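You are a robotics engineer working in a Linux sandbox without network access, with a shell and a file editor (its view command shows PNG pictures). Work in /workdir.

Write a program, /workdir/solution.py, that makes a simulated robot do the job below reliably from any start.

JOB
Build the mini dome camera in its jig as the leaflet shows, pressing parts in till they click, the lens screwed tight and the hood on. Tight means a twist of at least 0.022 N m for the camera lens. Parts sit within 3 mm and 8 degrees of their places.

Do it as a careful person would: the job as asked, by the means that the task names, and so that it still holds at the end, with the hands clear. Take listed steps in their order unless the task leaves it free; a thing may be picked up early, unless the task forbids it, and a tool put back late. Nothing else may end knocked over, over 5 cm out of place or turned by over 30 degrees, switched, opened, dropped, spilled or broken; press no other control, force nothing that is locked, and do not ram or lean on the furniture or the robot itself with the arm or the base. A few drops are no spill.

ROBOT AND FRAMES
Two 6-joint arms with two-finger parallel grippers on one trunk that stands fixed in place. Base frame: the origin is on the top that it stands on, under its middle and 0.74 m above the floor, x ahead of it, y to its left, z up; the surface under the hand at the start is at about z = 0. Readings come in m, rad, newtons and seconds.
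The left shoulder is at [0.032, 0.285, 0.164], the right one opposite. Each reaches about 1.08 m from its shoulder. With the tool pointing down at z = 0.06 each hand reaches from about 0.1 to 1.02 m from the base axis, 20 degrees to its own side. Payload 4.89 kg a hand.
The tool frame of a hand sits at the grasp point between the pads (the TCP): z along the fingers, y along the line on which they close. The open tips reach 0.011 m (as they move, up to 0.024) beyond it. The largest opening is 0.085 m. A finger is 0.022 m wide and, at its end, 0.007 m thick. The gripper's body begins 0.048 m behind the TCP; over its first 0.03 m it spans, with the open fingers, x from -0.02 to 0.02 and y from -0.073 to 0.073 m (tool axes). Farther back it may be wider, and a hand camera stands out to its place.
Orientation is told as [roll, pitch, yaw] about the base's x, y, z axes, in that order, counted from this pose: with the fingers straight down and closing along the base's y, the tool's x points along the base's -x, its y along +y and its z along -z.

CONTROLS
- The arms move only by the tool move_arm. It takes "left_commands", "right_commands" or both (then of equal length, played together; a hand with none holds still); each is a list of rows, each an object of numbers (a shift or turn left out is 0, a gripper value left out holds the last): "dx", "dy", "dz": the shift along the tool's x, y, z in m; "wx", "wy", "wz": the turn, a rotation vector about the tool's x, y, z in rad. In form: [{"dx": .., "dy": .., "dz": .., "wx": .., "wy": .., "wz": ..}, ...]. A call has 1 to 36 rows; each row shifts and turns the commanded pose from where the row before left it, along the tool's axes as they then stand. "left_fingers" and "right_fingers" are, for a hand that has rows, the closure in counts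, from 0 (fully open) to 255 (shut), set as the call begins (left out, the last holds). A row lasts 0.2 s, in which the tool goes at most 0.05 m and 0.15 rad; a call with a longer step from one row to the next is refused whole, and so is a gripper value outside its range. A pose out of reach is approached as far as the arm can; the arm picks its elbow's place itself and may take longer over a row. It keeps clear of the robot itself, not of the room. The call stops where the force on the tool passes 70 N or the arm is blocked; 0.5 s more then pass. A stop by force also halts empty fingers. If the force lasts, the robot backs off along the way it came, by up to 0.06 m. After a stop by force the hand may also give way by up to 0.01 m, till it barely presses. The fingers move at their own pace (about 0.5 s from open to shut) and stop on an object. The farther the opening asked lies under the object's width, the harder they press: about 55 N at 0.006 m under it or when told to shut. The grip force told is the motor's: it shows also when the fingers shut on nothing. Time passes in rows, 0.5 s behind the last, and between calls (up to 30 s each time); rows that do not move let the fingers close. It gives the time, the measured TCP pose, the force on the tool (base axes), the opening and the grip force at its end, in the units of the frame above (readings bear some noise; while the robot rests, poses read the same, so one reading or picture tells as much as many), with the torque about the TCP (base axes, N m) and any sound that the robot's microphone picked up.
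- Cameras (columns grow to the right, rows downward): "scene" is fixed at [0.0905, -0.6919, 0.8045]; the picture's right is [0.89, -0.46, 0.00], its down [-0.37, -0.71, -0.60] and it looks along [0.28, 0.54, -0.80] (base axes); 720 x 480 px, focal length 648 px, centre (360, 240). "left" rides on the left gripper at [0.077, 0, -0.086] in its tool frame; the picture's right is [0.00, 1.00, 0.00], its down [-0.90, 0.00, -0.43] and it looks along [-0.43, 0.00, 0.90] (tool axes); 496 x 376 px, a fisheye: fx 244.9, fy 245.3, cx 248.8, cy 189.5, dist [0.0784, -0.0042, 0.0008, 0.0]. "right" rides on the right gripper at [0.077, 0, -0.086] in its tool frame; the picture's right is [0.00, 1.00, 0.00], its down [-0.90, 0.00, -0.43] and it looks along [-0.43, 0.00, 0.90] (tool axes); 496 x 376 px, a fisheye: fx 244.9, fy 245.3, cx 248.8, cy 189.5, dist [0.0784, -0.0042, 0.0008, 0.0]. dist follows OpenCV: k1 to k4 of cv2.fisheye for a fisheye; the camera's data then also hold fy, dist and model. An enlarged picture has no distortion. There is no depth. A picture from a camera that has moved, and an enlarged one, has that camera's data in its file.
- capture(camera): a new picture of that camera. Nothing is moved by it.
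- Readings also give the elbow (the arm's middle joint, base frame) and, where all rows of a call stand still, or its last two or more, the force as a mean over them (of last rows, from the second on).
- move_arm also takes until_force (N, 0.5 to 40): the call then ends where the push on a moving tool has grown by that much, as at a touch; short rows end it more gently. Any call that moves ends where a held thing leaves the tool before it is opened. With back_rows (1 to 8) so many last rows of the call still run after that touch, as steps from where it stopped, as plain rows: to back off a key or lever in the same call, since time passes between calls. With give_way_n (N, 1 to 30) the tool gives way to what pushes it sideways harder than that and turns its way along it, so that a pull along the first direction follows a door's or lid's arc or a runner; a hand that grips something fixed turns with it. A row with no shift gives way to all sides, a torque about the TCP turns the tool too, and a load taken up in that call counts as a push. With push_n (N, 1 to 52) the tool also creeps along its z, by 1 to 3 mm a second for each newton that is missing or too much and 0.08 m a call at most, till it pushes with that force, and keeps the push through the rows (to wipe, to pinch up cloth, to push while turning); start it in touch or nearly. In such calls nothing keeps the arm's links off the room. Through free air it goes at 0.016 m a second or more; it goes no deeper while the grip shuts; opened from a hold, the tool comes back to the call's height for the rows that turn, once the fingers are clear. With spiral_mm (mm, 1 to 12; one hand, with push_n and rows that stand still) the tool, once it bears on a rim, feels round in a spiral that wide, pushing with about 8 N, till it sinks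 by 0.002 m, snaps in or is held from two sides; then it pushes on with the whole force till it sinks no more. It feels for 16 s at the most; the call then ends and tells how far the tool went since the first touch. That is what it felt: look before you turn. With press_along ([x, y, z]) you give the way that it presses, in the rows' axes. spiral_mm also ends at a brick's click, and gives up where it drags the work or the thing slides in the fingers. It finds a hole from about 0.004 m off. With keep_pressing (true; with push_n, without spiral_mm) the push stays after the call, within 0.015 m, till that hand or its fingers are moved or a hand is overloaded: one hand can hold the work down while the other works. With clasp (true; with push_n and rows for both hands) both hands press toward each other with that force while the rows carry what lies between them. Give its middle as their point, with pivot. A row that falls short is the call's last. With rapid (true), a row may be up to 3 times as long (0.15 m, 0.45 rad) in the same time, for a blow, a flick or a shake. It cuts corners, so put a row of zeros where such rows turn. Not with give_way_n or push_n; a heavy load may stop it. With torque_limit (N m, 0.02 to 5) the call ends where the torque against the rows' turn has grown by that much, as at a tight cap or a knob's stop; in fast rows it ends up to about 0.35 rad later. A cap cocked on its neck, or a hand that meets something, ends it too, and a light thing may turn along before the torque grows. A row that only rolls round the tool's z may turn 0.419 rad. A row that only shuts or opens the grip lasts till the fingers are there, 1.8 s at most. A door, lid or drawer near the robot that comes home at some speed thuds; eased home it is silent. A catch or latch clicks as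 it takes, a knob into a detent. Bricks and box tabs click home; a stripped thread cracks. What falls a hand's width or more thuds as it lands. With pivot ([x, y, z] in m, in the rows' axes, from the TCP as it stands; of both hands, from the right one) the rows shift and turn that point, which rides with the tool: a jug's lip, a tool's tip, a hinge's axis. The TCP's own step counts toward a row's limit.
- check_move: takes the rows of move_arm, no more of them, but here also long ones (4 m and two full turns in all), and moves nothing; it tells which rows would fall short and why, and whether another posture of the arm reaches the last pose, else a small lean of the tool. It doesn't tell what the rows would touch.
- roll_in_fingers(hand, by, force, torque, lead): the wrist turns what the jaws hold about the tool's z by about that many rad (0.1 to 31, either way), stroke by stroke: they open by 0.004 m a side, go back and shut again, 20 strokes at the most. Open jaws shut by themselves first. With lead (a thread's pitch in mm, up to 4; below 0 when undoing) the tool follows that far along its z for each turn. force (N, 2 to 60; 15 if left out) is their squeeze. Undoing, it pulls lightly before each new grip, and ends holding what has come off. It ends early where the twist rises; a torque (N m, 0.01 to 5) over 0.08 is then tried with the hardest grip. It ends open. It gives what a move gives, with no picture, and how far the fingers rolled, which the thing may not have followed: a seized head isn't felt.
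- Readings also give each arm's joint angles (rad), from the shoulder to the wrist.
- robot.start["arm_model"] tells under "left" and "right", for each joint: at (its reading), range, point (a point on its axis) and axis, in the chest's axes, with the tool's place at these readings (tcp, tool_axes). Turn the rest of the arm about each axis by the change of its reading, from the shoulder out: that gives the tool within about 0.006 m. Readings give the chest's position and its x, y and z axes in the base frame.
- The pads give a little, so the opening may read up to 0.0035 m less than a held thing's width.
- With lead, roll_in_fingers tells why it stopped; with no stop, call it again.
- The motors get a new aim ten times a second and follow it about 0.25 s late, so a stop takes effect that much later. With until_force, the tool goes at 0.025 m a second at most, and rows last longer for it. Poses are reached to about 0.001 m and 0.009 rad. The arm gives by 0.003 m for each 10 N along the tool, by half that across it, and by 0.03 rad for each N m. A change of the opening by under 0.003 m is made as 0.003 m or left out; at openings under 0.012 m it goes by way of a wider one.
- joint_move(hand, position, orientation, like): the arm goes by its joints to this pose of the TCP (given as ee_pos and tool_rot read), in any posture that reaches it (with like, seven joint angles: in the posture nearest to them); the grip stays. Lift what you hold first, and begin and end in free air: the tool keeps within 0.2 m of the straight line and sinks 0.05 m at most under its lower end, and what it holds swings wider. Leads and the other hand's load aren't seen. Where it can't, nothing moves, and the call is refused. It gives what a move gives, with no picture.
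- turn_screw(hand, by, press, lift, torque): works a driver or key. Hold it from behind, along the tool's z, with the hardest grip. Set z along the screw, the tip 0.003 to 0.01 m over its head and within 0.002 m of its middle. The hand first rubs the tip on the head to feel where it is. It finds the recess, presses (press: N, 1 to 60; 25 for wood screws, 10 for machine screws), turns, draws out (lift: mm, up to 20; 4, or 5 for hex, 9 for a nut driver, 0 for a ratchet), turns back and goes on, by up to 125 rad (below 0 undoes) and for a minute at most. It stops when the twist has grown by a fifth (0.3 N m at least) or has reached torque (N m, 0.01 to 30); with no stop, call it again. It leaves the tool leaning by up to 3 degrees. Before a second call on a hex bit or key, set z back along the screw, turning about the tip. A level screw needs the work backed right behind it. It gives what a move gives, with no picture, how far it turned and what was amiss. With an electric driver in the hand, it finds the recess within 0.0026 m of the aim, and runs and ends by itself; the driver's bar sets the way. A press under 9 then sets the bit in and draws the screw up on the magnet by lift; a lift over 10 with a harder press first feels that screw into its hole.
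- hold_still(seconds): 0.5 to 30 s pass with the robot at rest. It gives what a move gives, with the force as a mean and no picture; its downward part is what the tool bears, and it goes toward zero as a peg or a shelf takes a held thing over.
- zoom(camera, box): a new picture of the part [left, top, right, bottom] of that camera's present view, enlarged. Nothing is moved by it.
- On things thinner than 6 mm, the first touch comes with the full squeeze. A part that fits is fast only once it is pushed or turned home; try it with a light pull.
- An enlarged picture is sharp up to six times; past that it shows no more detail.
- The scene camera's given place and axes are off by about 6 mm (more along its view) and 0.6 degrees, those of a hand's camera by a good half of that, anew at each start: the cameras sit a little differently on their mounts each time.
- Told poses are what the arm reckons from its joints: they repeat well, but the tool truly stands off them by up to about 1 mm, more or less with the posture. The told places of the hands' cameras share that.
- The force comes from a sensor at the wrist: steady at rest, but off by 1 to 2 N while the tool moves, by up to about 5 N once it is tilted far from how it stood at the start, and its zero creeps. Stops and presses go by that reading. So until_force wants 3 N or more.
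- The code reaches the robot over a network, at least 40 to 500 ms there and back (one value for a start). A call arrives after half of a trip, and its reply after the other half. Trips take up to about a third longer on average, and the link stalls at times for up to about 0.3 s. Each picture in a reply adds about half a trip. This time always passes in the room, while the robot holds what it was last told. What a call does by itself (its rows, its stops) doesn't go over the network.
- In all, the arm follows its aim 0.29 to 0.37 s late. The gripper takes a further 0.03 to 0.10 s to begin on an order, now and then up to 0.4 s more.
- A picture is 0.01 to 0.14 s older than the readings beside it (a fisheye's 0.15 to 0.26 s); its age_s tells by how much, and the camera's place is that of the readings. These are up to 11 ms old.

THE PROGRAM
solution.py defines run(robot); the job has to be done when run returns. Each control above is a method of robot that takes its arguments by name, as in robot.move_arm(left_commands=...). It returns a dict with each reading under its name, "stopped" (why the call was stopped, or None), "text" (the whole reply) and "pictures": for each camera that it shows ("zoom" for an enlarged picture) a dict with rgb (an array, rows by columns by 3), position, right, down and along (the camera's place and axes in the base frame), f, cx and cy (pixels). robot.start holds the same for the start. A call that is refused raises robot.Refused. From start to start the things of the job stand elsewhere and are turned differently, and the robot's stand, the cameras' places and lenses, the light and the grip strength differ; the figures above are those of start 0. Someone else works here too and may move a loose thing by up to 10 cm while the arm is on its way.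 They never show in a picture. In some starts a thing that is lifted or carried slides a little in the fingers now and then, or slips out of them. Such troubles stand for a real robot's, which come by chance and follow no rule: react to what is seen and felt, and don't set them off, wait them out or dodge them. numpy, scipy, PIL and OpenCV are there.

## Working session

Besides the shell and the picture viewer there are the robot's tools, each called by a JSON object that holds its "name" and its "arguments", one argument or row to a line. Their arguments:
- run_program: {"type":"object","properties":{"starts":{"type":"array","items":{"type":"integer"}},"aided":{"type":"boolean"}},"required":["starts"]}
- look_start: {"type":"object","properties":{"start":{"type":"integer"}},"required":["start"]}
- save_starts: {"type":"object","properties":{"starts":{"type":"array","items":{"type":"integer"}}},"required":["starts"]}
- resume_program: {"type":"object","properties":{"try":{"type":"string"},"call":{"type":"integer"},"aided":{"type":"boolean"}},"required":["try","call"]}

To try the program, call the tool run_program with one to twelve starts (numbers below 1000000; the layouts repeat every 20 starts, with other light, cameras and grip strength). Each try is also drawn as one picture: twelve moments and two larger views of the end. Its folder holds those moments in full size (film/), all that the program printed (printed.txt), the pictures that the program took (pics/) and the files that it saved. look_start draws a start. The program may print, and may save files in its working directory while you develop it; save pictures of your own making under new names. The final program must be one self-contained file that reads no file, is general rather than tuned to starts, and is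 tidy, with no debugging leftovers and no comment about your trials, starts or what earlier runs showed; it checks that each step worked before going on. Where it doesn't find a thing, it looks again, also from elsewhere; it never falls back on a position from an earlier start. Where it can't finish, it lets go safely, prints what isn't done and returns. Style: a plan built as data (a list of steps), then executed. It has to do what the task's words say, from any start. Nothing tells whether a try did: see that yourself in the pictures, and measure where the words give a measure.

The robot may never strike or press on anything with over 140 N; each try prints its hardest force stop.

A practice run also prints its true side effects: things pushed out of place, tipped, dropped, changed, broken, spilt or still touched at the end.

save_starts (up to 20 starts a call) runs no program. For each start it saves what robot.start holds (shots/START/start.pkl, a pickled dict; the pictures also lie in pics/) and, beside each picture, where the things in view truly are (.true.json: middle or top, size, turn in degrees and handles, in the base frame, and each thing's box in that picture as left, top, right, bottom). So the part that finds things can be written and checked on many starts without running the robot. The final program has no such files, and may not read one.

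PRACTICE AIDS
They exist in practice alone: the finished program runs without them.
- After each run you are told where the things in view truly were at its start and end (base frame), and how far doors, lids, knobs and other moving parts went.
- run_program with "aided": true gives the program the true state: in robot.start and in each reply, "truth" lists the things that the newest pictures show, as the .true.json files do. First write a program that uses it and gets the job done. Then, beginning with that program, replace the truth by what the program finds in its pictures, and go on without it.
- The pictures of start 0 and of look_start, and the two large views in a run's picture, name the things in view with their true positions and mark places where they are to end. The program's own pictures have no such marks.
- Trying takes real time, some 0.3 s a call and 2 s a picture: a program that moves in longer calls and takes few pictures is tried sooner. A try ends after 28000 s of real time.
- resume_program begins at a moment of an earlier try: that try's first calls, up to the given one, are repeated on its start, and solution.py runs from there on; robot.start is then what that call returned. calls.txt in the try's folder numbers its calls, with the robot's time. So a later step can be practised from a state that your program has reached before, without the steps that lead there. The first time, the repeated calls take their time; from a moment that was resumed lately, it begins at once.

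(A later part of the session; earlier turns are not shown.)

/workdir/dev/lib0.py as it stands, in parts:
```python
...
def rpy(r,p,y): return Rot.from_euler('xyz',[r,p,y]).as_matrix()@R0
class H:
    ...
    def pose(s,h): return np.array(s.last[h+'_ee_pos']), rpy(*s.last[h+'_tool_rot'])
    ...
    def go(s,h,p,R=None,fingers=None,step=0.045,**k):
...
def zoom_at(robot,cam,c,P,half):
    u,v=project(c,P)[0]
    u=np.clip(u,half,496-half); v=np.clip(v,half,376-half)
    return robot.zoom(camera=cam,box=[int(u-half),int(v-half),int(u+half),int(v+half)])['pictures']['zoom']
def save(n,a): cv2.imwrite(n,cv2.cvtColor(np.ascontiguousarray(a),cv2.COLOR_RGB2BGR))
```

View /workdir/pics/la.png

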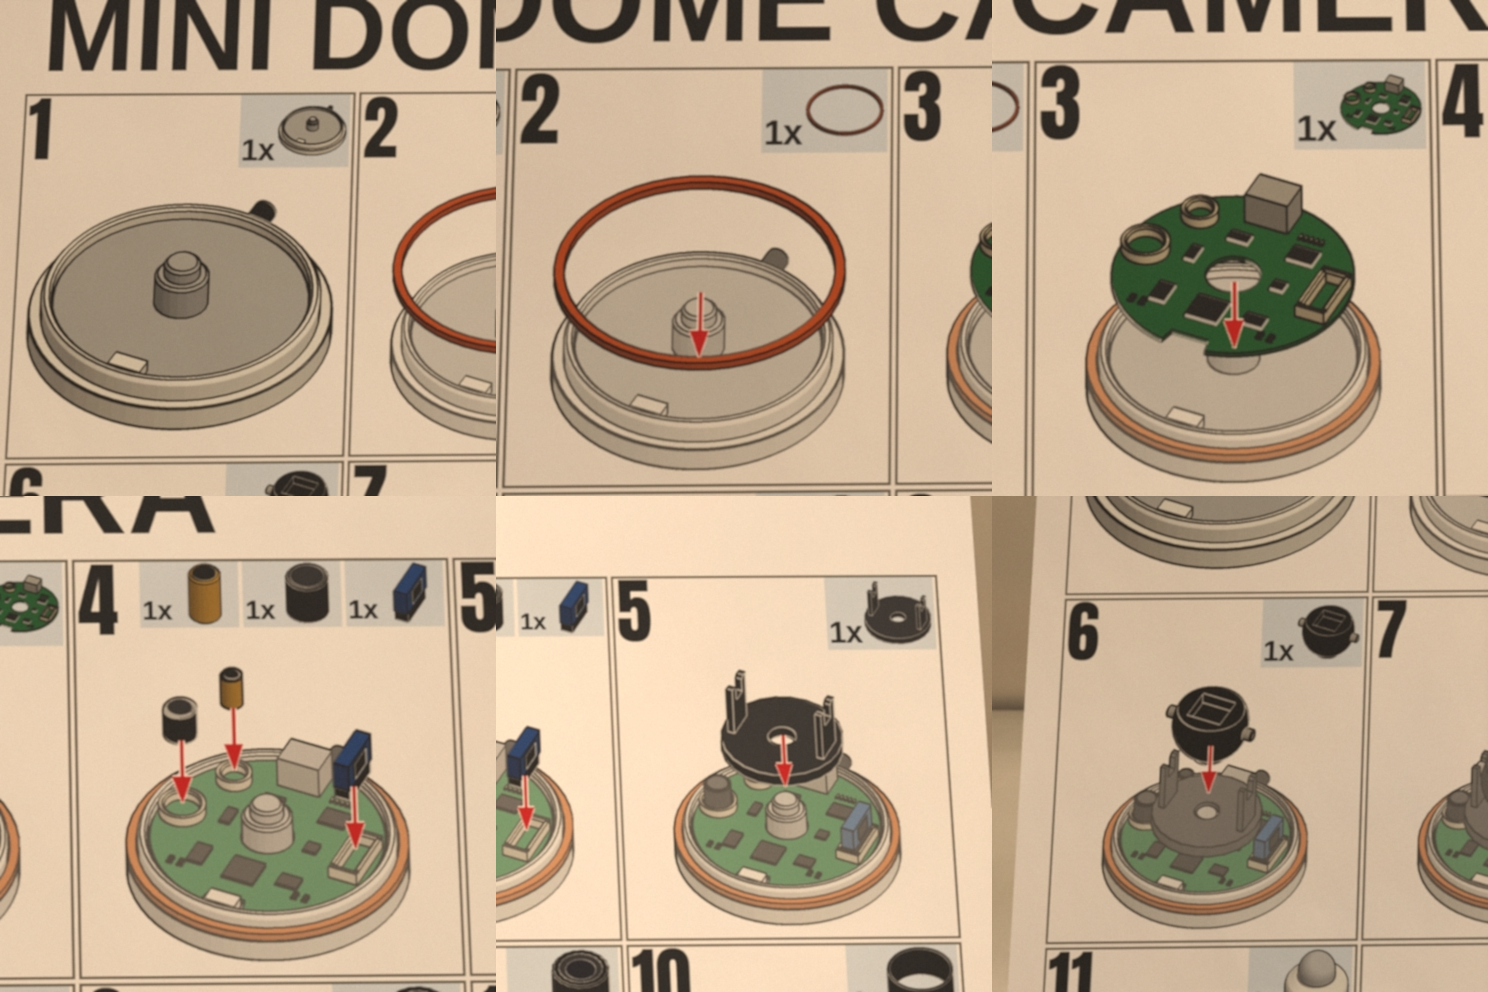

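View /workdir/pics/lb.png

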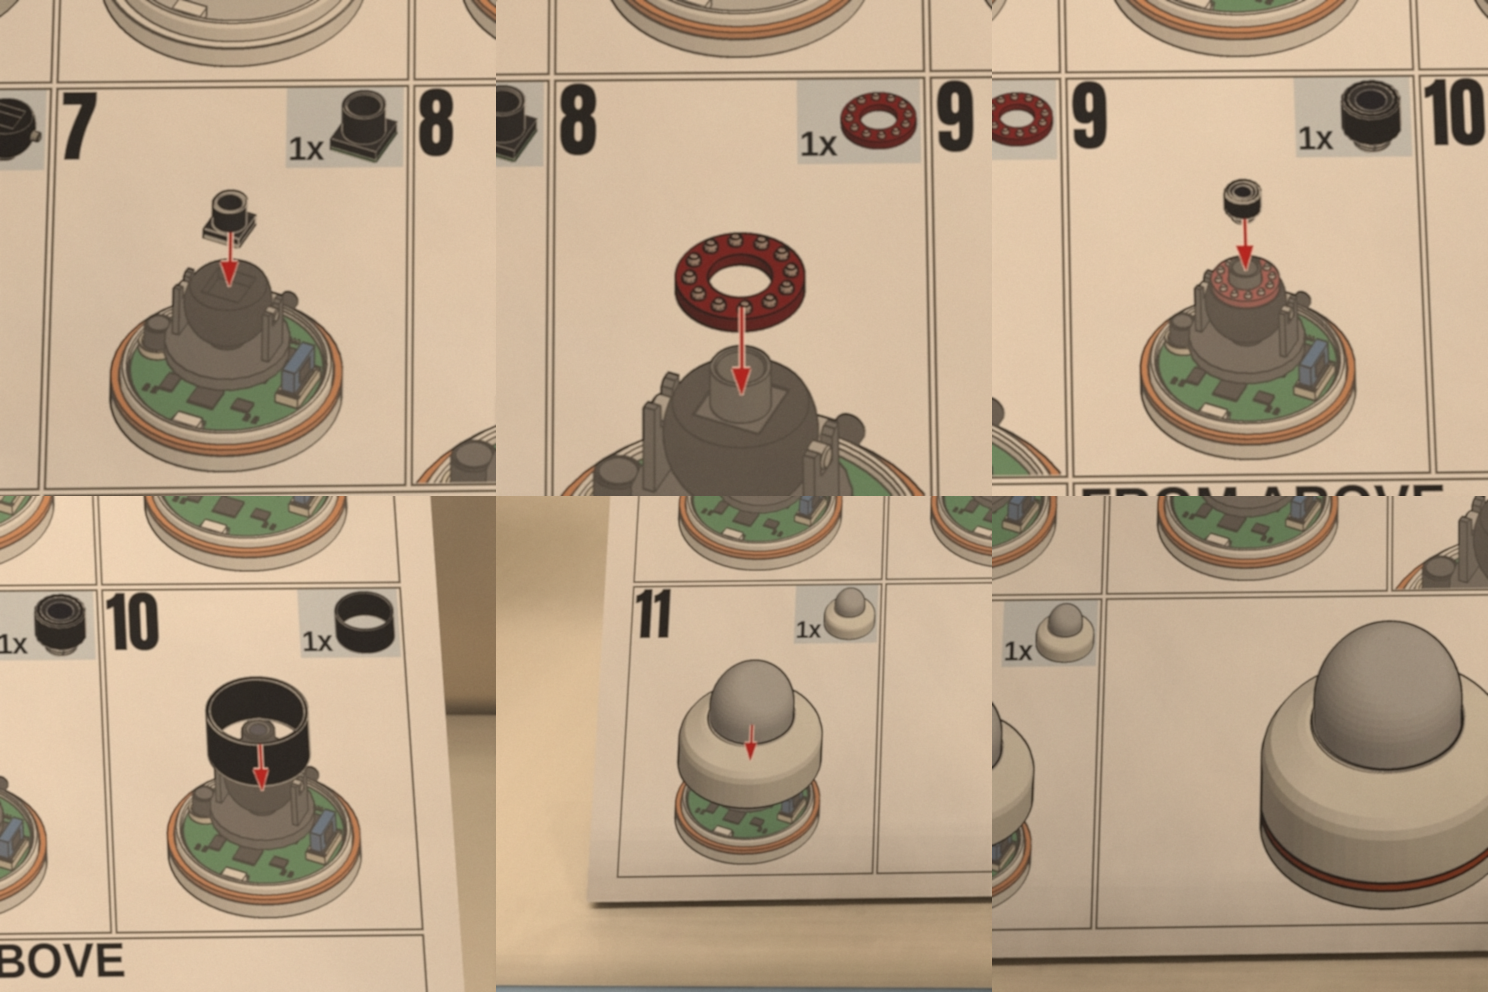

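```bash
cd /workdir; cat >> dev/lib0.py <<'E'
CAM=np.array([0.077,0,-0.086]); CAMZ=np.array([-0.431,0,0.9023])
def view_pose(P,dist,yaw,pitch,off=0.0):
    R=rpy(0,pitch,yaw)
    a=Rot.from_rotvec([0,off,0]).as_matrix()@CAMZ
    return np.array(P)-R@a*dist-R@CAM,R
E
cat dev/lib0.py > solution.py; cat >> solution.py <<'E'
def run(robot):
    h=H(robot)
    T={t['name']:t for t in robot.start['truth']['things']} if isinstance(robot.start['truth'],dict) else {t['name']:t for t in robot.start['truth']}
    print(robot.start['truth'])
    h.go('left',[0.4,0.5,0.33])
    h.go('right',[0.35,-0.11,0.3])
    for n in ['mini dome base','round circuit board','sealing ring','mini dome hood','power module','speaker','microphone','pan ring','camera eyeball','image sensor','camera lens','infrared lamp ring','dome liner']:
        P=np.array(T[n]['centre']); sz=max(T[n]['size'])
        hand='right' if P[1]<0.1 else 'left'
        if hand=='left': h.go('right',[0.35,-0.3,0.3],rpy(0,0,0))
        else: h.go('left',[0.4,0.5,0.33],rpy(0,0,0))
        ims=[]
        for pitch,d in ((0.3,0.22),(-0.5,0.26)):
            p,R=view_pose(P,d,0,pitch,0.15)
            h.go(hand,p,R)
            c=robot.capture(camera=hand)['pictures'][hand]
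            half=max(245*sz*0.62/d,20)
            ims.append(zoom_at(robot,hand,c,P,half)['rgb'][::-1,::-1])
        save(n.replace(' ','_')+'.png',np.hstack(ims))
        h.go(hand,h.pose(hand)[0]*[1,1,0]+[0,0,0.25],rpy(0,0,0))
E
```

```text
(no output)
```

{"name": "run_program", "arguments": {
  "starts": [0],
  "aided": true
}}

```text
start 0: the program ran to its end; ended at 127 s after 106 calls; force stops 0; side effects: none; picture: runs/004_start0/film.png
truly, at the start (base frame, m): sealing ring middle [0.37, 0.165, 0.018], turned -90.0 degrees; infrared lamp ring middle [0.35, -0.3, 0.021], turned -90.0 degrees; dome liner middle [0.207, -0.402, 0.022], turned -11.0 degrees; round circuit board middle [0.37, 0.03, 0.025], turned -70.0 degrees; power module middle [0.286, 0.027, 0.011], turned -129.0 degrees; speaker middle [0.446, 0.152, 0.015], turned -68.0 degrees; microphone middle [0.232, 0.214, 0.012], turned 84.0 degrees; pan ring middle [0.276, -0.233, 0.024], turned 28.0 degrees; camera eyeball middle [0.331, -0.401, 0.022], turned -95.0 degrees; image sensor middle [0.407, -0.239, 0.017], turned 89.0 degrees; camera lens middle [0.439, -0.205, 0.016], turned 151.0 degrees; mini dome hood middle [0.39, -0.12, 0.047], turned -90.0 degrees; dome leaflet middle [0.574, -0.107, 0.133], turned -89.0 degrees; dome kit board middle [0.305, -0.12, 0.011], turned -90.0 degrees; mini dome base middle [0.252, -0.12, 0.024], turned -90.0 degrees
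truly, at the end (base frame, m): sealing ring middle [0.37, 0.165, 0.018], turned -90.0 degrees; infrared lamp ring middle [0.35, -0.3, 0.021], turned -90.0 degrees; dome liner middle [0.207, -0.402, 0.022], turned -11.0 degrees; round circuit board middle [0.37, 0.03, 0.025], turned -70.0 degrees; power module middle [0.286, 0.027, 0.011], turned -129.0 degrees; speaker middle [0.446, 0.152, 0.015], turned -68.0 degrees; microphone middle [0.232, 0.214, 0.012], turned 84.0 degrees; pan ring middle [0.276, -0.233, 0.024], turned 28.0 degrees; camera eyeball middle [0.331, -0.401, 0.022], turned -95.0 degrees; image sensor middle [0.407, -0.239, 0.017], turned 89.0 degrees; mini dome hood middle [0.39, -0.12, 0.047], turned -90.0 degrees; teal t-shirt middle [0.321, 0.564, 0.046], its own corners (two of the hem, then the upper outer ends) [[0.364, 0.662, 0.002], [0.345, 0.63, 0.001], [0.281, 0.66, 0.031], [0.296, 0.66, 0.004]], the middle of its top edge [0.3, 0.505, 0.079], 12% lying open; mini dome base middle [0.252, -0.12, 0.024], turned -90.0 degrees; dome kit board middle [0.305, -0.12, 0.011], turned -90.0 degrees
02, 0.001] None t 68.0
go left [0.1551 0.214  0.1554] -> [0.1554, 0.2136, 0.1552] [0.004, -0.503, 0.005] None t 71.0
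go left [0.1554 0.2136 0.25  ] -> [0.1556, 0.2134, 0.2501] [-0.003, 0.0, -0.005] None t 73.7
go left [0.4  0.5  0.33] -> [0.4005, 0.5002, 0.3306] [0.004, 0.007, -0.005] None t 76.4
go right [ 0.3251 -0.233   0.1391] -> [0.3246, -0.2336, 0.1387] [-0.007, 0.304, -0.002] None t 78.1
go right [ 0.1991 -0.233   0.1674] -> [0.1992, -0.2327, 0.1673] [0.005, -0.503, -0.002] None t 81.1
go right [ 0.1992 -0.2327  0.25  ] -> [0.1992, -0.2327, 0.2502] [0.003, -0.003, 0.002] None t 83.8
go left [0.4  0.5  0.33] -> [0.4, 0.4997, 0.3304] [0.0, -0.003, 0.007] None t 85.0
go right [ 0.3801 -0.401   0.1371] -> [0.38, -0.4009, 0.1359] [0.0, 0.3, 0.0] None t 87.3
go right [ 0.2541 -0.401   0.1654] -> [0.3002, -0.4006, 0.1551] [0.0, -0.21, 0.0] None t 90.0
go right [ 0.3002 -0.4006  0.25  ] -> [0.3003, -0.4007, 0.2502] [-0.004, 0.002, -0.002] None t 92.5
go left [0.4  0.5  0.33] -> [0.3999, 0.4998, 0.3294] [-0.007, 0.0, -0.002] None t 93.6
go right [ 0.4561 -0.239   0.1321] -> [0.4562, -0.2384, 0.132] [0.0, 0.307, 0.002] None t 95.9
go right [ 0.3301 -0.239   0.1604] -> [0.3296, -0.2397, 0.1602] [0.004, -0.506, -0.007] None t 99.1
go right [ 0.3296 -0.2397  0.25  ] -> [0.3294, -0.2393, 0.2502] [-0.004, -0.002, 0.001] None t 101.9
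go left [0.4  0.5  0.33] -> [0.4008, 0.5007, 0.3304] [0.005, 0.005, -0.002] None t 103.0
go right [ 0.4881 -0.205   0.1311] -> [0.4886, -0.2045, 0.1307] [-0.005, 0.297, 0.003] None t 105.0
go right [ 0.3621 -0.205   0.1594] -> [0.3622, -0.2055, 0.1603] [0.003, -0.503, -0.005] None t 108.2
go right [ 0.3622 -0.2055  0.25  ] -> [0.3618, -0.2053, 0.2494] [0.004, 0.001, 0.0] None t 110.9
go left [0.4  0.5  0.33] -> [0.3992, 0.5006, 0.3302] [0.0, -0.004, 0.007] None t 112.0
go right [ 0.3991 -0.3     0.1361] -> [0.3992, -0.3008, 0.136] [-0.003, 0.3, 0.0] None t 113.7
go right [ 0.2731 -0.3     0.1644] -> [0.2806, -0.2998, 0.1627] [-0.007, -0.447, 0.002] None t 116.8
go right [ 0.2806 -0.2998  0.25  ] -> [0.2811, -0.3, 0.2508] [0.007, -0.002, -0.002] None t 119.5
go left [0.4  0.5  0.33] -> [0.4003, 0.4997, 0.3299] [0.0, -0.004, -0.001] None t 120.7
go right [ 0.2561 -0.402   0.1371] -> [0.2557, -0.403, 0.137] [0.002, 0.305, 0.004] None t 122.4
go right [ 0.1301 -0.402   0.1654] -> [0.2311, -0.4022, 0.1424] [-0.002, 0.145, 0.004] None t 124.6
go right [ 0.2311 -0.4022  0.25  ] -> [0.2308, -0.4021, 0.1543] [-0.003, 0.127, 0.004] None t 126.7
```

```bash
cd /workdir/runs/004_start0; python3 -c "
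import cv2,numpy as np
r=lambda n: cv2.imread(n+'.png')
cv2.imwrite('/workdir/pics/a.png',np.vstack([np.hstack([r('mini_dome_base'),r('round_circuit_board')]),np.hstack([r('sealing_ring'),r('mini_dome_hood')])]))
cv2.imwrite('/workdir/pics/b.png',np.vstack([np.hstack([r('power_module'),r('speaker')]),np.hstack([r('microphone'),r('pan_ring')])]))
cv2.imwrite('/workdir/pics/c.png',np.vstack([np.hstack([r('camera_eyeball'),r('image_sensor')]),np.hstack([r('camera_lens'),r('infrared_lamp_ring')])]))
"; head -c 600 printed.txt
```

```text
[{'name': 'sealing ring', 'centre': [0.37, 0.165, 0.018], 'size': [0.099, 0.099, 0.003], 'yaw': -90.0, 'tilt': 0, 'foot_top_z': [0.016, 0.019]}, {'name': 'infrared lamp ring', 'centre': [0.35, -0.3, 0.021], 'size': [0.031, 0.031, 0.006], 'yaw': -90.0, 'tilt': 0, 'foot_top_z': [0.018, 0.024]}, {'name': 'dome liner', 'centre': [0.207, -0.402, 0.022], 'size': [0.053, 0.053, 0.027], 'yaw': -11.0, 'tilt': 0, 'foot_top_z': [0.008, 0.035]}, {'name': 'round circuit board', 'centre': [0.37, 0.03, 0.025], 'size': [0.082, 0.082, 0.014], 'yaw': -70.0, 'tilt': 0, 'foot_top_z': [0.018, 0.032]}, {'name': 'po
```

View /workdir/pics/a.png

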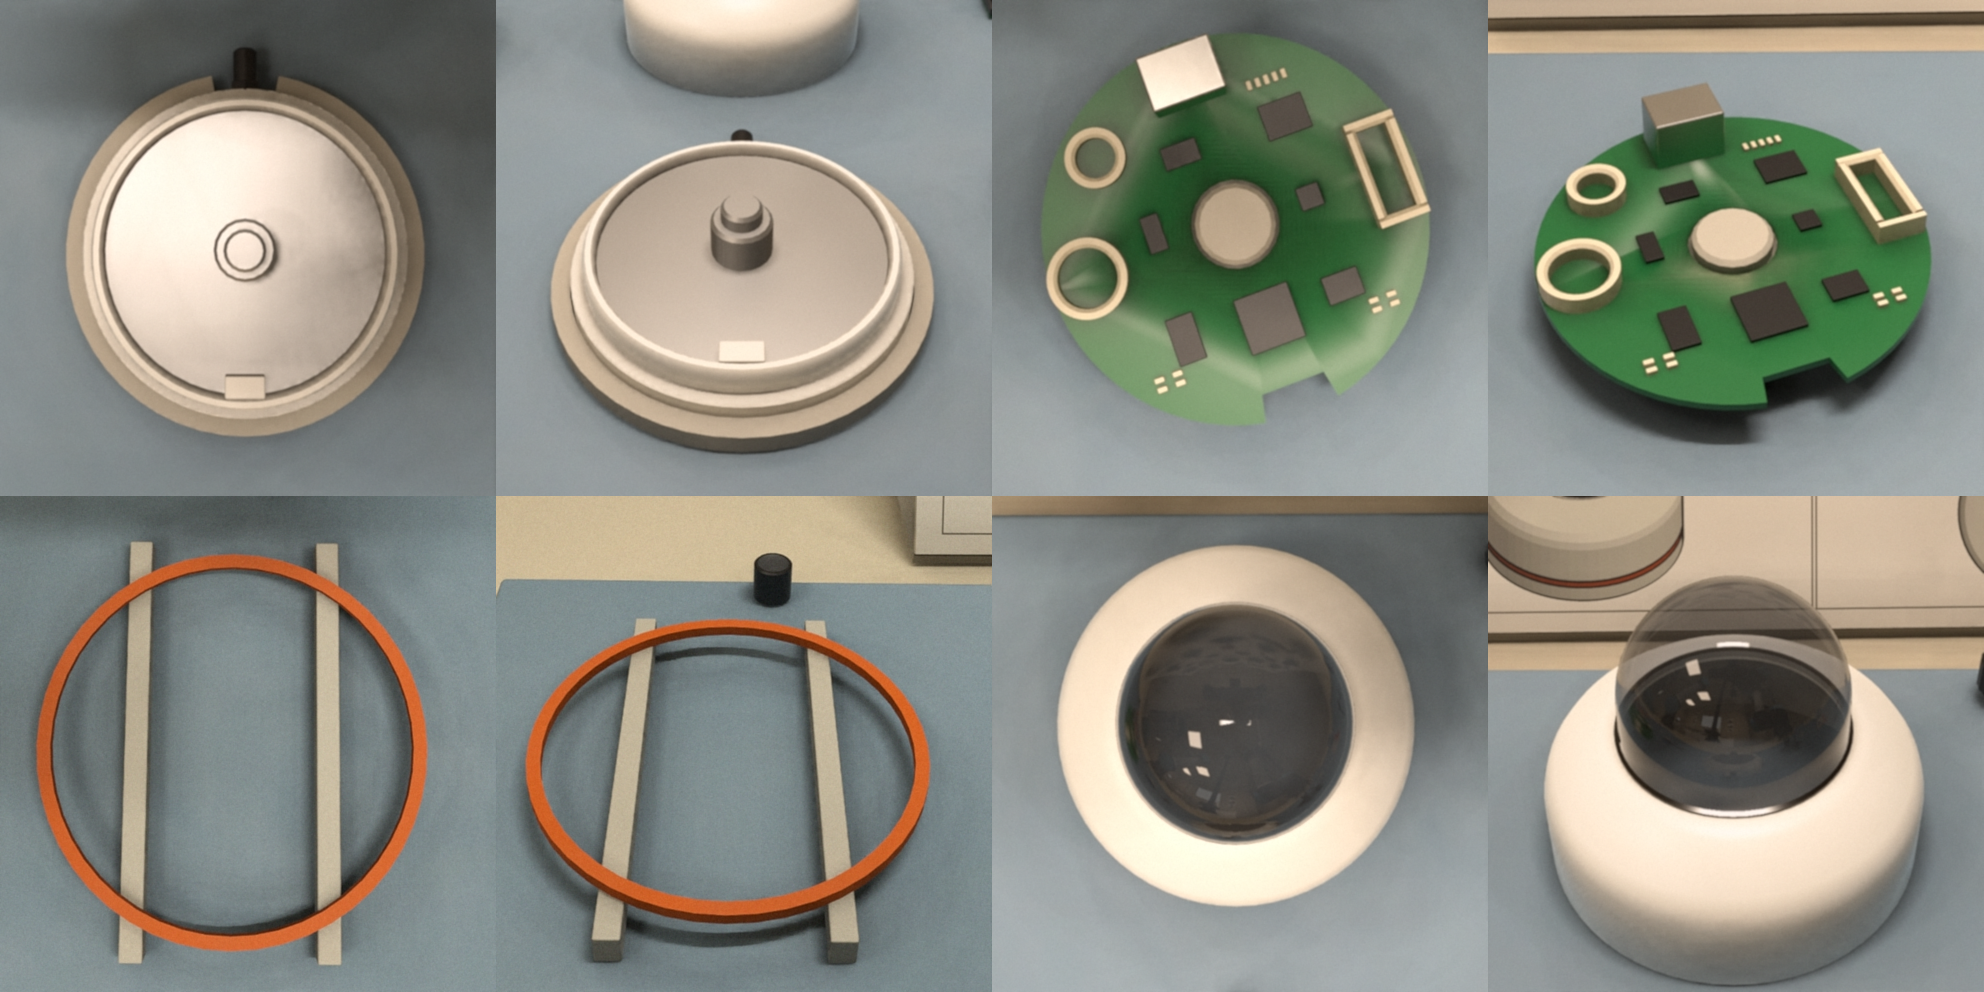

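View /workdir/pics/b.png

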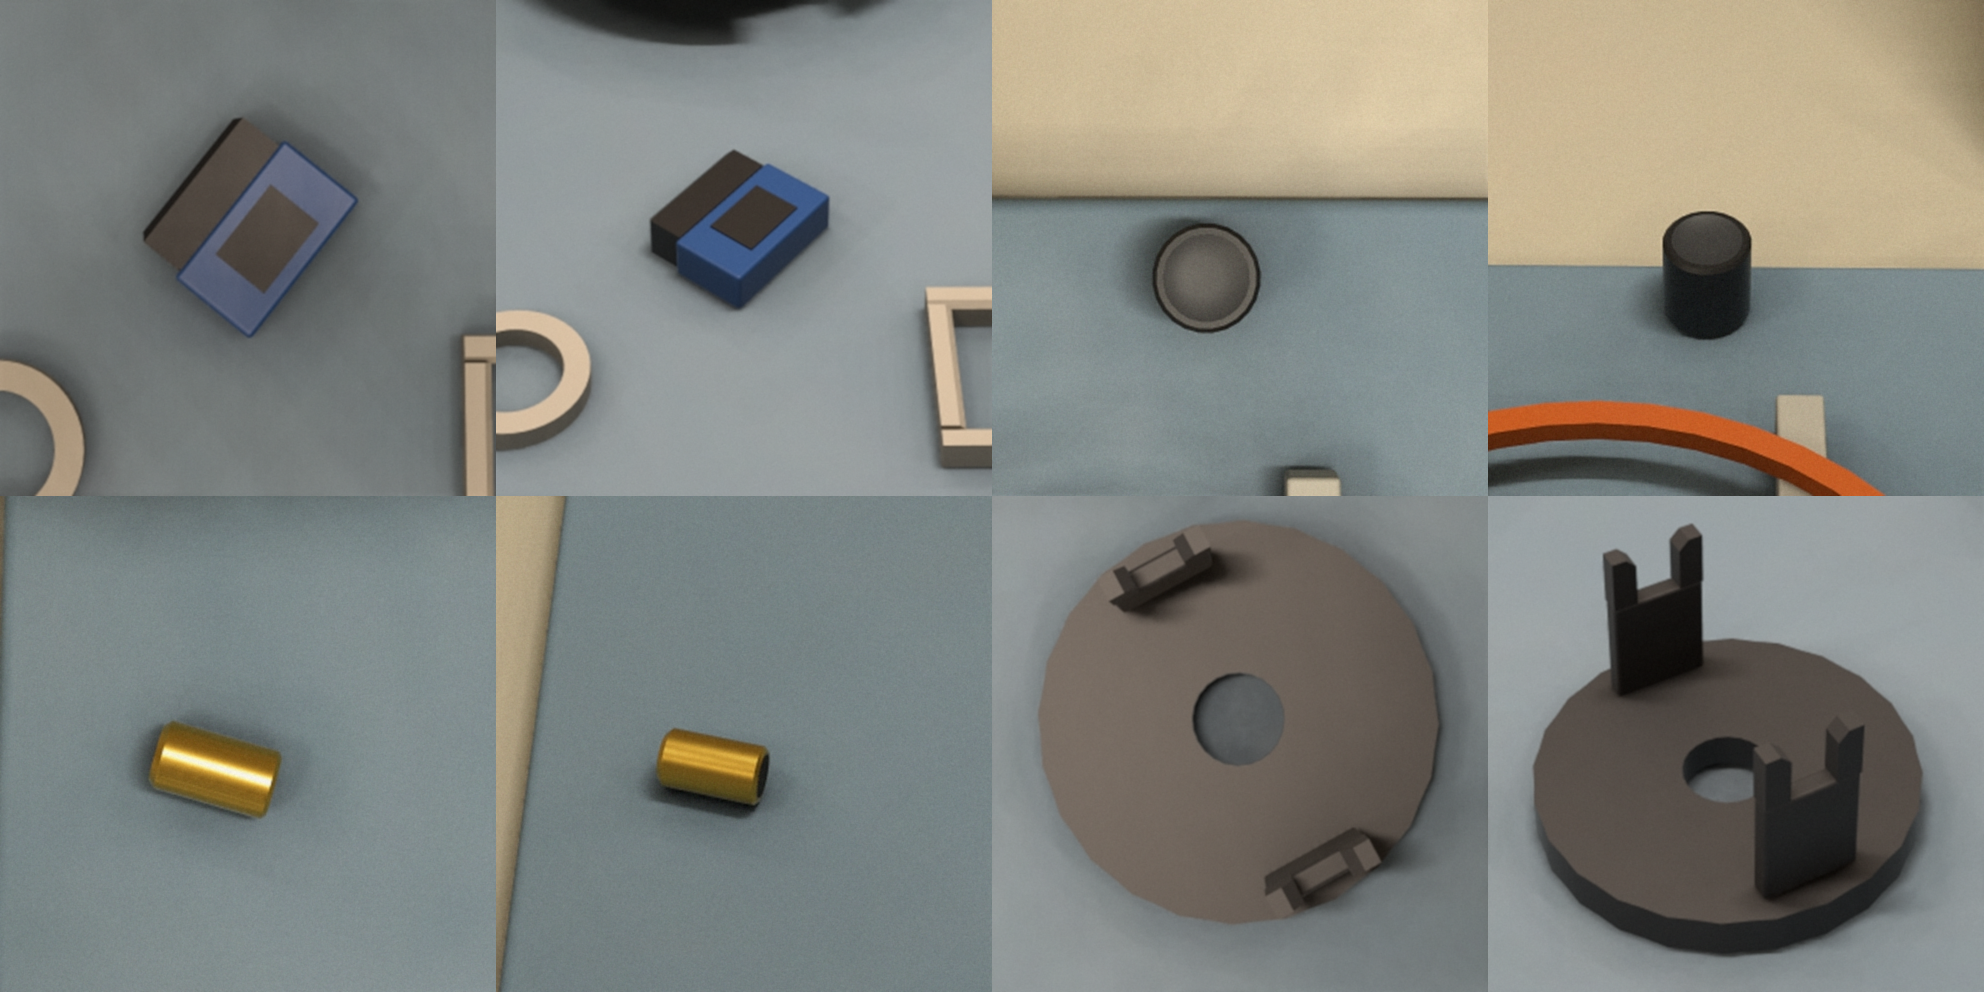

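View /workdir/pics/c.png

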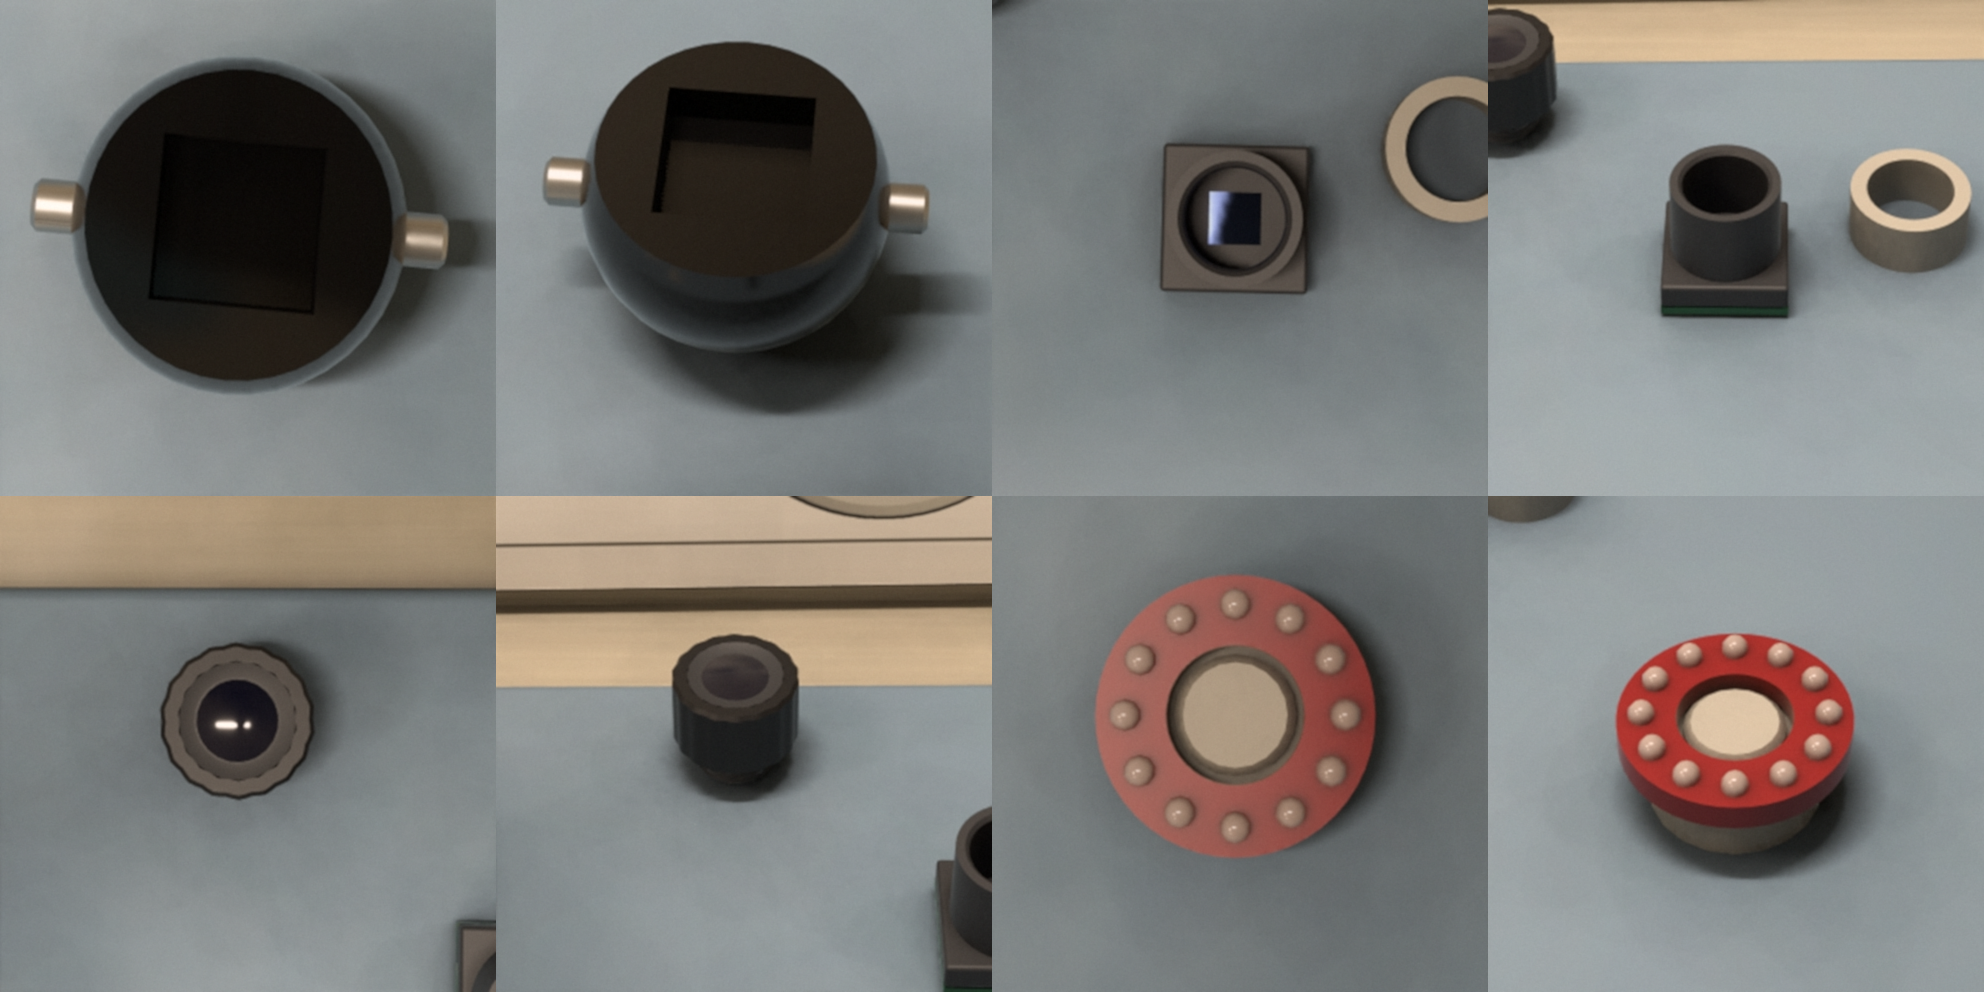

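```bash
cd /workdir; cat dev/lib0.py > solution.py; cat >> solution.py <<'E'
import os
def run(robot):
    h=H(robot)
    print(os.getcwd(), os.path.exists('/workdir/tab.py'), os.cpu_count())
    t0=time.time()
    h.go('right',[0.25,-0.11,0.3]); h.go('right',[0.2,0.06,0.2],rpy(0,0,0))
    def show(tag):
        l=h.last; print(tag,l['right_ee_pos'],l['right_tool_rot'],l['right_contact_force'],l['right_grip_width'],l['right_gripper_force'],l['stopped'],l['clock'],round(time.time()-t0,1))
    def mv(rows,**k):
        h.last=robot.move_arm(right_commands=rows,**k)
    for i in range(3): mv([{}]); show('zero')
    h.last=robot.hold_still(seconds=1); show('still')
    for i in range(4): mv([{'dy':0.0003}]); show('dy.3')
    for i in range(3): mv([{'dy':-0.0003}]); show('dy-.3')
    for i in range(3): mv([{'dx':0.02}]); show('dx20')
    for i in range(3): mv([{'dx':-0.02},{},{}]); show('dx-20')
    print(robot.check_move(right_commands=[{'dx':0.1,'dy':-0.45}]))
    for f in (0,50,100,150,200,215,230,255):
        mv([{},{},{},{}],right_fingers=f); show(f'f{f}')
        h.go('right',[0.2,0.06,0.045],rpy(0,0,0))
        mv([{'dz':0.002}]*20,until_force=4); show('touch')
        if f==0: print(h.last['text'])
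        h.go('right',[0.2,0.06,0.06],rpy(0,0,0))
        if f in(0,150,255): robot.capture(camera='right'); show('cap')
E
```

```text
(no output)
```

{"name": "run_program", "arguments": {
  "starts": [0]
}}

```text
start 0: the program ran to its end; ended at 86 s after 55 calls; force stops 0; side effects: none; picture: runs/005_start0/film.png
truly, at the start (base frame, m): sealing ring middle [0.37, 0.165, 0.018], turned -90.0 degrees; infrared lamp ring middle [0.35, -0.3, 0.021], turned -90.0 degrees; dome liner middle [0.207, -0.402, 0.022], turned -11.0 degrees; round circuit board middle [0.37, 0.03, 0.025], turned -70.0 degrees; power module middle [0.286, 0.027, 0.011], turned -129.0 degrees; speaker middle [0.446, 0.152, 0.015], turned -68.0 degrees; microphone middle [0.232, 0.214, 0.012], turned 84.0 degrees; pan ring middle [0.276, -0.233, 0.024], turned 28.0 degrees; camera eyeball middle [0.331, -0.401, 0.022], turned -95.0 degrees; image sensor middle [0.407, -0.239, 0.017], turned 89.0 degrees; camera lens middle [0.439, -0.205, 0.016], turned 151.0 degrees; mini dome hood middle [0.39, -0.12, 0.047], turned -90.0 degrees; dome leaflet middle [0.574, -0.107, 0.133], turned -89.0 degrees; dome kit board middle [0.305, -0.12, 0.011], turned -90.0 degrees; mini dome base middle [0.252, -0.12, 0.024], turned -90.0 degrees
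truly, at the end (base frame, m): sealing ring middle [0.37, 0.165, 0.018], turned -90.0 degrees; infrared lamp ring middle [0.35, -0.3, 0.021], turned -90.0 degrees; dome liner middle [0.207, -0.402, 0.022], turned -11.0 degrees; round circuit board middle [0.37, 0.03, 0.025], turned -70.0 degrees; power module middle [0.286, 0.027, 0.011], turned -129.0 degrees; speaker middle [0.446, 0.152, 0.015], turned -68.0 degrees; microphone middle [0.231, 0.214, 0.012], turned 165.0 degrees; pan ring middle [0.276, -0.233, 0.024], turned 28.0 degrees; camera eyeball middle [0.331, -0.401, 0.022], turned -95.0 degrees; image sensor middle [0.407, -0.239, 0.017], turned 89.0 degrees; camera lens middle [0.439, -0.205, 0.016], turned 151.0 degrees; mini dome hood middle [0.39, -0.12, 0.047], turned -90.0 degrees; mini dome base middle [0.252, -0.12, 0.024], turned -90.0 degrees; dome kit board middle [0.305, -0.12, 0.011], turned -90.0 degrees; dome leaflet middle [0.574, -0.107, 0.133], turned -89.0 degrees
n row 9 (right hand): the force on the tool changed by as much as was asked; the commanded pose now lies on the row's line, as far along as the tool got 56.4 57.9
go right [0.2  0.06 0.06] -> [0.1998, 0.0601, 0.0598] [0.0, 0.0, 0.0] None t 57.6
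cap [0.1998, 0.0601, 0.0598] [0.0, 0.0, 0.0] [-0.4, -0.1, -0.7] 0.0353 0.1 None 57.6 61.4
f200 [0.1998, 0.0601, 0.0596] [-0.002, 0.002, 0.0] [0.0, 0.1, -0.5] 0.0181 0.1 None 60.0 62.8
go right [0.2   0.06  0.045] -> [0.1995, 0.0599, 0.045] [-0.002, 0.002, 0.0] None t 61.2
touch [0.2, 0.0599, 0.0322] [-0.002, 0.002, 0.0] [0.0, 0.3, 1.3] 0.0181 0.1 stopped in row 9 (right hand): the force on the tool changed by as much as was asked; the commanded pose now lies on the row's line, as far along as the tool got 63.8 67.5
go right [0.2  0.06 0.06] -> [0.2002, 0.0598, 0.0601] [0.002, -0.01, 0.0] None t 65.0
f215 [0.2001, 0.0599, 0.0602] [0.002, -0.01, 0.0] [-0.6, 0.3, -0.4] 0.0132 0.1 None 67.0 71.7
go right [0.2   0.06  0.045] -> [0.1999, 0.0599, 0.0447] [-0.003, 0.002, 0.0] None t 68.2
touch [0.1996, 0.0601, 0.0323] [-0.002, 0.002, 0.0] [-0.1, -0.8, 1.2] 0.0132 0.0 stopped in row 9 (right hand): the force on the tool changed by as much as was asked; the commanded pose now lies on the row's line, as far along as the tool got 70.7 76.8
go right [0.2  0.06 0.06] -> [0.2005, 0.0593, 0.0599] [-0.002, 0.002, 0.0] None t 71.8
f230 [0.2005, 0.0593, 0.0599] [-0.002, 0.002, 0.0] [0.3, 0.4, -0.5] 0.0084 0.0 None 73.8 81.1
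go right [0.2   0.06  0.045] -> [0.1992, 0.0601, 0.0453] [0.003, -0.002, 0.0] None t 75.0
touch [0.1994, 0.0602, 0.0325] [0.005, -0.002, 0.0] [-0.7, 0.1, 1.0] 0.0084 0.1 stopped in row 9 (right hand): the force on the tool changed by as much as was asked; the commanded pose now lies on the row's line, as far along as the tool got 77.5 85.7
go right [0.2  0.06 0.06] -> [0.2007, 0.0602, 0.0599] [-0.002, 0.002, 0.0] None t 78.7
f255 [0.2007, 0.0602, 0.0599] [-0.004, 0.002, 0.0] [-0.2, 0.2, -0.7] 0.0 44.7 None 80.7 90.2
go right [0.2   0.06  0.045] -> [0.1997, 0.06, 0.045] [0.002, 0.0, 0.0] None t 81.8
touch [0.1996, 0.0603, 0.032] [0.004, 0.0, 0.0] [-0.3, 0.9, 0.6] 0.0 43.7 stopped in row 9 (right hand): the force on the tool changed by as much as was asked; the commanded pose now lies on the row's line, as far along as the tool got 84.4 96.0
go right [0.2  0.06 0.06] -> [0.1999, 0.0601, 0.0599] [-0.002, 0.002, 0.0] None t 85.6
cap [0.1999, 0.0601, 0.0599] [-0.002, 0.002, 0.0] [0.4, 0.3, -0.9] 0.0 44.1 None 85.6 99.9
```

```bash
cd /workdir; grep -v '^go' runs/005_start0/printed.txt | cut -c1-400 | head -70
```

```text
/workdir/runs/005_start0 True 2
zero [0.1993, 0.0605, 0.2] [0.002, 0.0, 0.0] [-0.7, -0.2, -0.3] 0.0853 0.0 None 5.4 4.3
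zero [0.1993, 0.0605, 0.1999] [0.002, 0.0, 0.0] [-0.9, 0.1, -0.3] 0.0853 0.1 None 6.6 5.2
zero [0.1993, 0.0605, 0.1999] [0.002, 0.0, 0.0] [-0.2, 0.1, -0.4] 0.0853 0.1 None 7.8 6.1
still [0.1993, 0.0605, 0.1999] [0.002, 0.0, 0.0] [-0.4, 0.1, -0.3] 0.0853 0.0 None 9.6 7.4
dy.3 [0.1998, 0.0614, 0.1997] [0.0, 0.0, 0.0] [-0.6, -0.2, -0.4] 0.0853 0.1 None 10.7 8.3
dy.3 [0.1998, 0.0614, 0.1997] [0.002, 0.0, 0.0] [-0.6, -0.3, -0.3] 0.0853 0.0 None 11.9 9.3
dy.3 [0.1998, 0.0614, 0.1997] [0.002, 0.0, 0.0] [-0.5, -0.1, -0.3] 0.0853 0.0 None 13.1 10.2
dy.3 [0.2004, 0.0622, 0.1997] [0.0, 0.0, 0.0] [-0.4, 0.0, 0.0] 0.0853 0.1 None 14.5 11.2
dy-.3 [0.2004, 0.0623, 0.1998] [0.002, 0.0, 0.0] [-0.5, 0.4, 0.0] 0.0853 0.0 None 15.6 12.1
dy-.3 [0.2, 0.0614, 0.1997] [0.002, 0.0, 0.0] [-0.9, 0.1, 0.1] 0.0853 0.0 None 16.8 13.0
dy-.3 [0.1999, 0.0614, 0.1997] [0.0, 0.0, 0.0] [-0.7, -0.6, -0.2] 0.0853 0.0 None 17.9 14.1
dx20 [0.1798, 0.0613, 0.2005] [0.0, -0.002, 0.0] [0.4, 0.4, 0.2] 0.0853 0.1 None 19.1 14.9
dx20 [0.1595, 0.0607, 0.2004] [0.002, -0.002, 0.0] [0.3, 0.8, -1.0] 0.0853 0.1 None 20.3 15.9
dx20 [0.1401, 0.0613, 0.2002] [0.002, -0.002, 0.0] [-0.2, 0.3, -0.6] 0.0853 0.2 None 21.4 16.8
dx-20 [0.1597, 0.0608, 0.2001] [0.0, 0.0, 0.0] [-1.1, 0.3, 0.1] 0.0853 0.2 None 23.0 18.0
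dx-20 [0.1802, 0.0612, 0.2001] [0.0, 0.0, 0.0] [-0.8, -0.2, -0.4] 0.0853 0.0 None 24.5 19.3
dx-20 [0.1999, 0.0616, 0.2002] [0.0, 0.0, 0.0] [-0.8, -0.5, 0.1] 0.0853 0.1 None 26.1 20.4
{'stopped': None, 'text': "right hand would fall short: row 1 (row 1: the arm would meet the robot's body; short by 0.121 m and 0.0 rad; no clear posture reaches the last pose from here)", 'right hand would fall short': "row 1 (row 1: the arm would meet the robot's body; short by 0.121 m and 0.0 rad; no clear posture reaches the last pose from here)", 'pictures': {}}
f0 [0.1998, 0.0616, 0.2002] [0.002, 0.0, 0.0] [-0.7, -0.3, 0.2] 0.0853 0.1 None 28.1 22.0
touch [0.1998, 0.0596, 0.0191] [0.0, 0.001, 0.0] [-0.6, -0.2, 0.9] 0.0853 0.4 stopped in row 16 (right hand): the force on the tool changed by as much as was asked; the commanded pose now lies on the row's line, as far along as the tool got 34.0 28.8
clock: 34.0
left_ee_pos: [0.5289, 0.1876, 0.2873]
left_tool_rot: [0.0, 0.0, 0.0]
left_contact_force: [0.0, 0.2, 0.0]
left_ft_torque: [-0.03, 0.0, 0.0]
left_grip_width: 0.0853
left_gripper_force: 0.0
left_joint angles: [0.201, 0.044, 0.0, 1.679, 1.723, 1.571, 0.201]
left_elbow: [0.0759, 0.4089, 0.5891]
right_ee_pos: [0.1998, 0.0596, 0.0191]
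right_tool_rot: [0.0, 0.001, 0.0]
right_contact_force: [-0.6, -0.2, 0.9]
right_ft_torque: [0.02, -0.05, 0.02]
right_grip_width: 0.0853
right_gripper_force: 0.4
right_joint angles: [1.016, 0.326, 0.0, 2.138, 2.463, 1.571, 1.016]
right_elbow: [0.126, -0.301, 0.567]
right joints allow a turn about the tool's z of: [1.92, -4.014]
chest position: [0.0, 0.0, 0.1642]
chest axes: [[1.0, 0.0, 0.0], [0.0, 1.0, 0.0], [0.0, 0.0, 1.0]]
stopped in row 16 (right hand): the force on the tool changed by as much as was asked; the commanded pose now lies on the row's line, as far along as the tool got
cap [0.1999, 0.0598, 0.0601] [0.0, 0.001, 0.0] [-1.4, -0.2, -0.2] 0.0853 0.0 None 35.2 32.4
f50 [0.1999, 0.0598, 0.06] [-0.002, 0.002, 0.0] [-1.0, -0.2, -0.4] 0.068 0.1 None 37.6 33.8
touch [0.1999, 0.0599, 0.0248] [-0.002, 0.002, 0.0] [-0.4, -0.8, 1.4] 0.068 0.1 stopped in row 12 (right hand): the force on the tool changed by as much as was asked; the commanded pose now lies on the row's line, as far along as the tool got 42.0 39.2
f100 [0.1997, 0.0597, 0.0603] [0.005, -0.002, 0.0] [-0.8, -0.4, -1.1] 0.0521 0.0 None 45.2 43.7
touch [0.2001, 0.0606, 0.0286] [-0.002, 0.002, 0.0] [-0.5, -0.8, 1.1] 0.0521 0.1 stopped in row 10 (right hand): the force on the tool changed by as much as was asked; the commanded pose now lies on the row's line, as far along as the tool got 49.4 48.6
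f150 [0.2007, 0.0595, 0.0603] [-0.002, 0.002, 0.0] [0.3, 0.1, -0.6] 0.0353 0.0 None 52.6 53.3
touch [0.1998, 0.0601, 0.0313] [0.004, -0.002, 0.0] [0.0, 0.1, 0.2] 0.0353 0.1 stopped in row 9 (right hand): the force on the tool changed by as much as was asked; the commanded pose now lies on the row's line, as far along as the tool got 56.4 57.9
cap [0.1998, 0.0601, 0.0598] [0.0, 0.0, 0.0] [-0.4, -0.1, -0.7] 0.0353 0.1 None 57.6 61.4
f200 [0.1998, 0.0601, 0.0596] [-0.002, 0.002, 0.0] [0.0, 0.1, -0.5] 0.0181 0.1 None 60.0 62.8
touch [0.2, 0.0599, 0.0322] [-0.002, 0.002, 0.0] [0.0, 0.3, 1.3] 0.0181 0.1 stopped in row 9 (right hand): the force on the tool changed by as much as was asked; the commanded pose now lies on the row's line, as far along as the tool got 63.8 67.5
f215 [0.2001, 0.0599, 0.0602] [0.002, -0.01, 0.0] [-0.6, 0.3, -0.4] 0.0132 0.1 None 67.0 71.7
touch [0.1996, 0.0601, 0.0323] [-0.002, 0.002, 0.0] [-0.1, -0.8, 1.2] 0.0132 0.0 stopped in row 9 (right hand): the force on the tool changed by as much as was asked; the commanded pose now lies on the row's line, as far along as the tool got 70.7 76.8
f230 [0.2005, 0.0593, 0.0599] [-0.002, 0.002, 0.0] [0.3, 0.4, -0.5] 0.0084 0.0 None 73.8 81.1
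touch [0.1994, 0.0602, 0.0325] [0.005, -0.002, 0.0] [-0.7, 0.1, 1.0] 0.0084 0.1 stopped in row 9 (right hand): the force on the tool changed by as much as was asked; the commanded pose now lies on the row's line, as far along as the tool got 77.5 85.7
f255 [0.2007, 0.0602, 0.0599] [-0.004, 0.002, 0.0] [-0.2, 0.2, -0.7] 0.0 44.7 None 80.7 90.2
touch [0.1996, 0.0603, 0.032] [0.004, 0.0, 0.0] [-0.3, 0.9, 0.6] 0.0 43.7 stopped in row 9 (right hand): the force on the tool changed by as much as was asked; the commanded pose now lies on the row's line, as far along as the tool got 84.4 96.0
cap [0.1999, 0.0601, 0.0599] [-0.002, 0.002, 0.0] [0.4, 0.3, -0.9] 0.0 44.1 None 85.6 99.9
```

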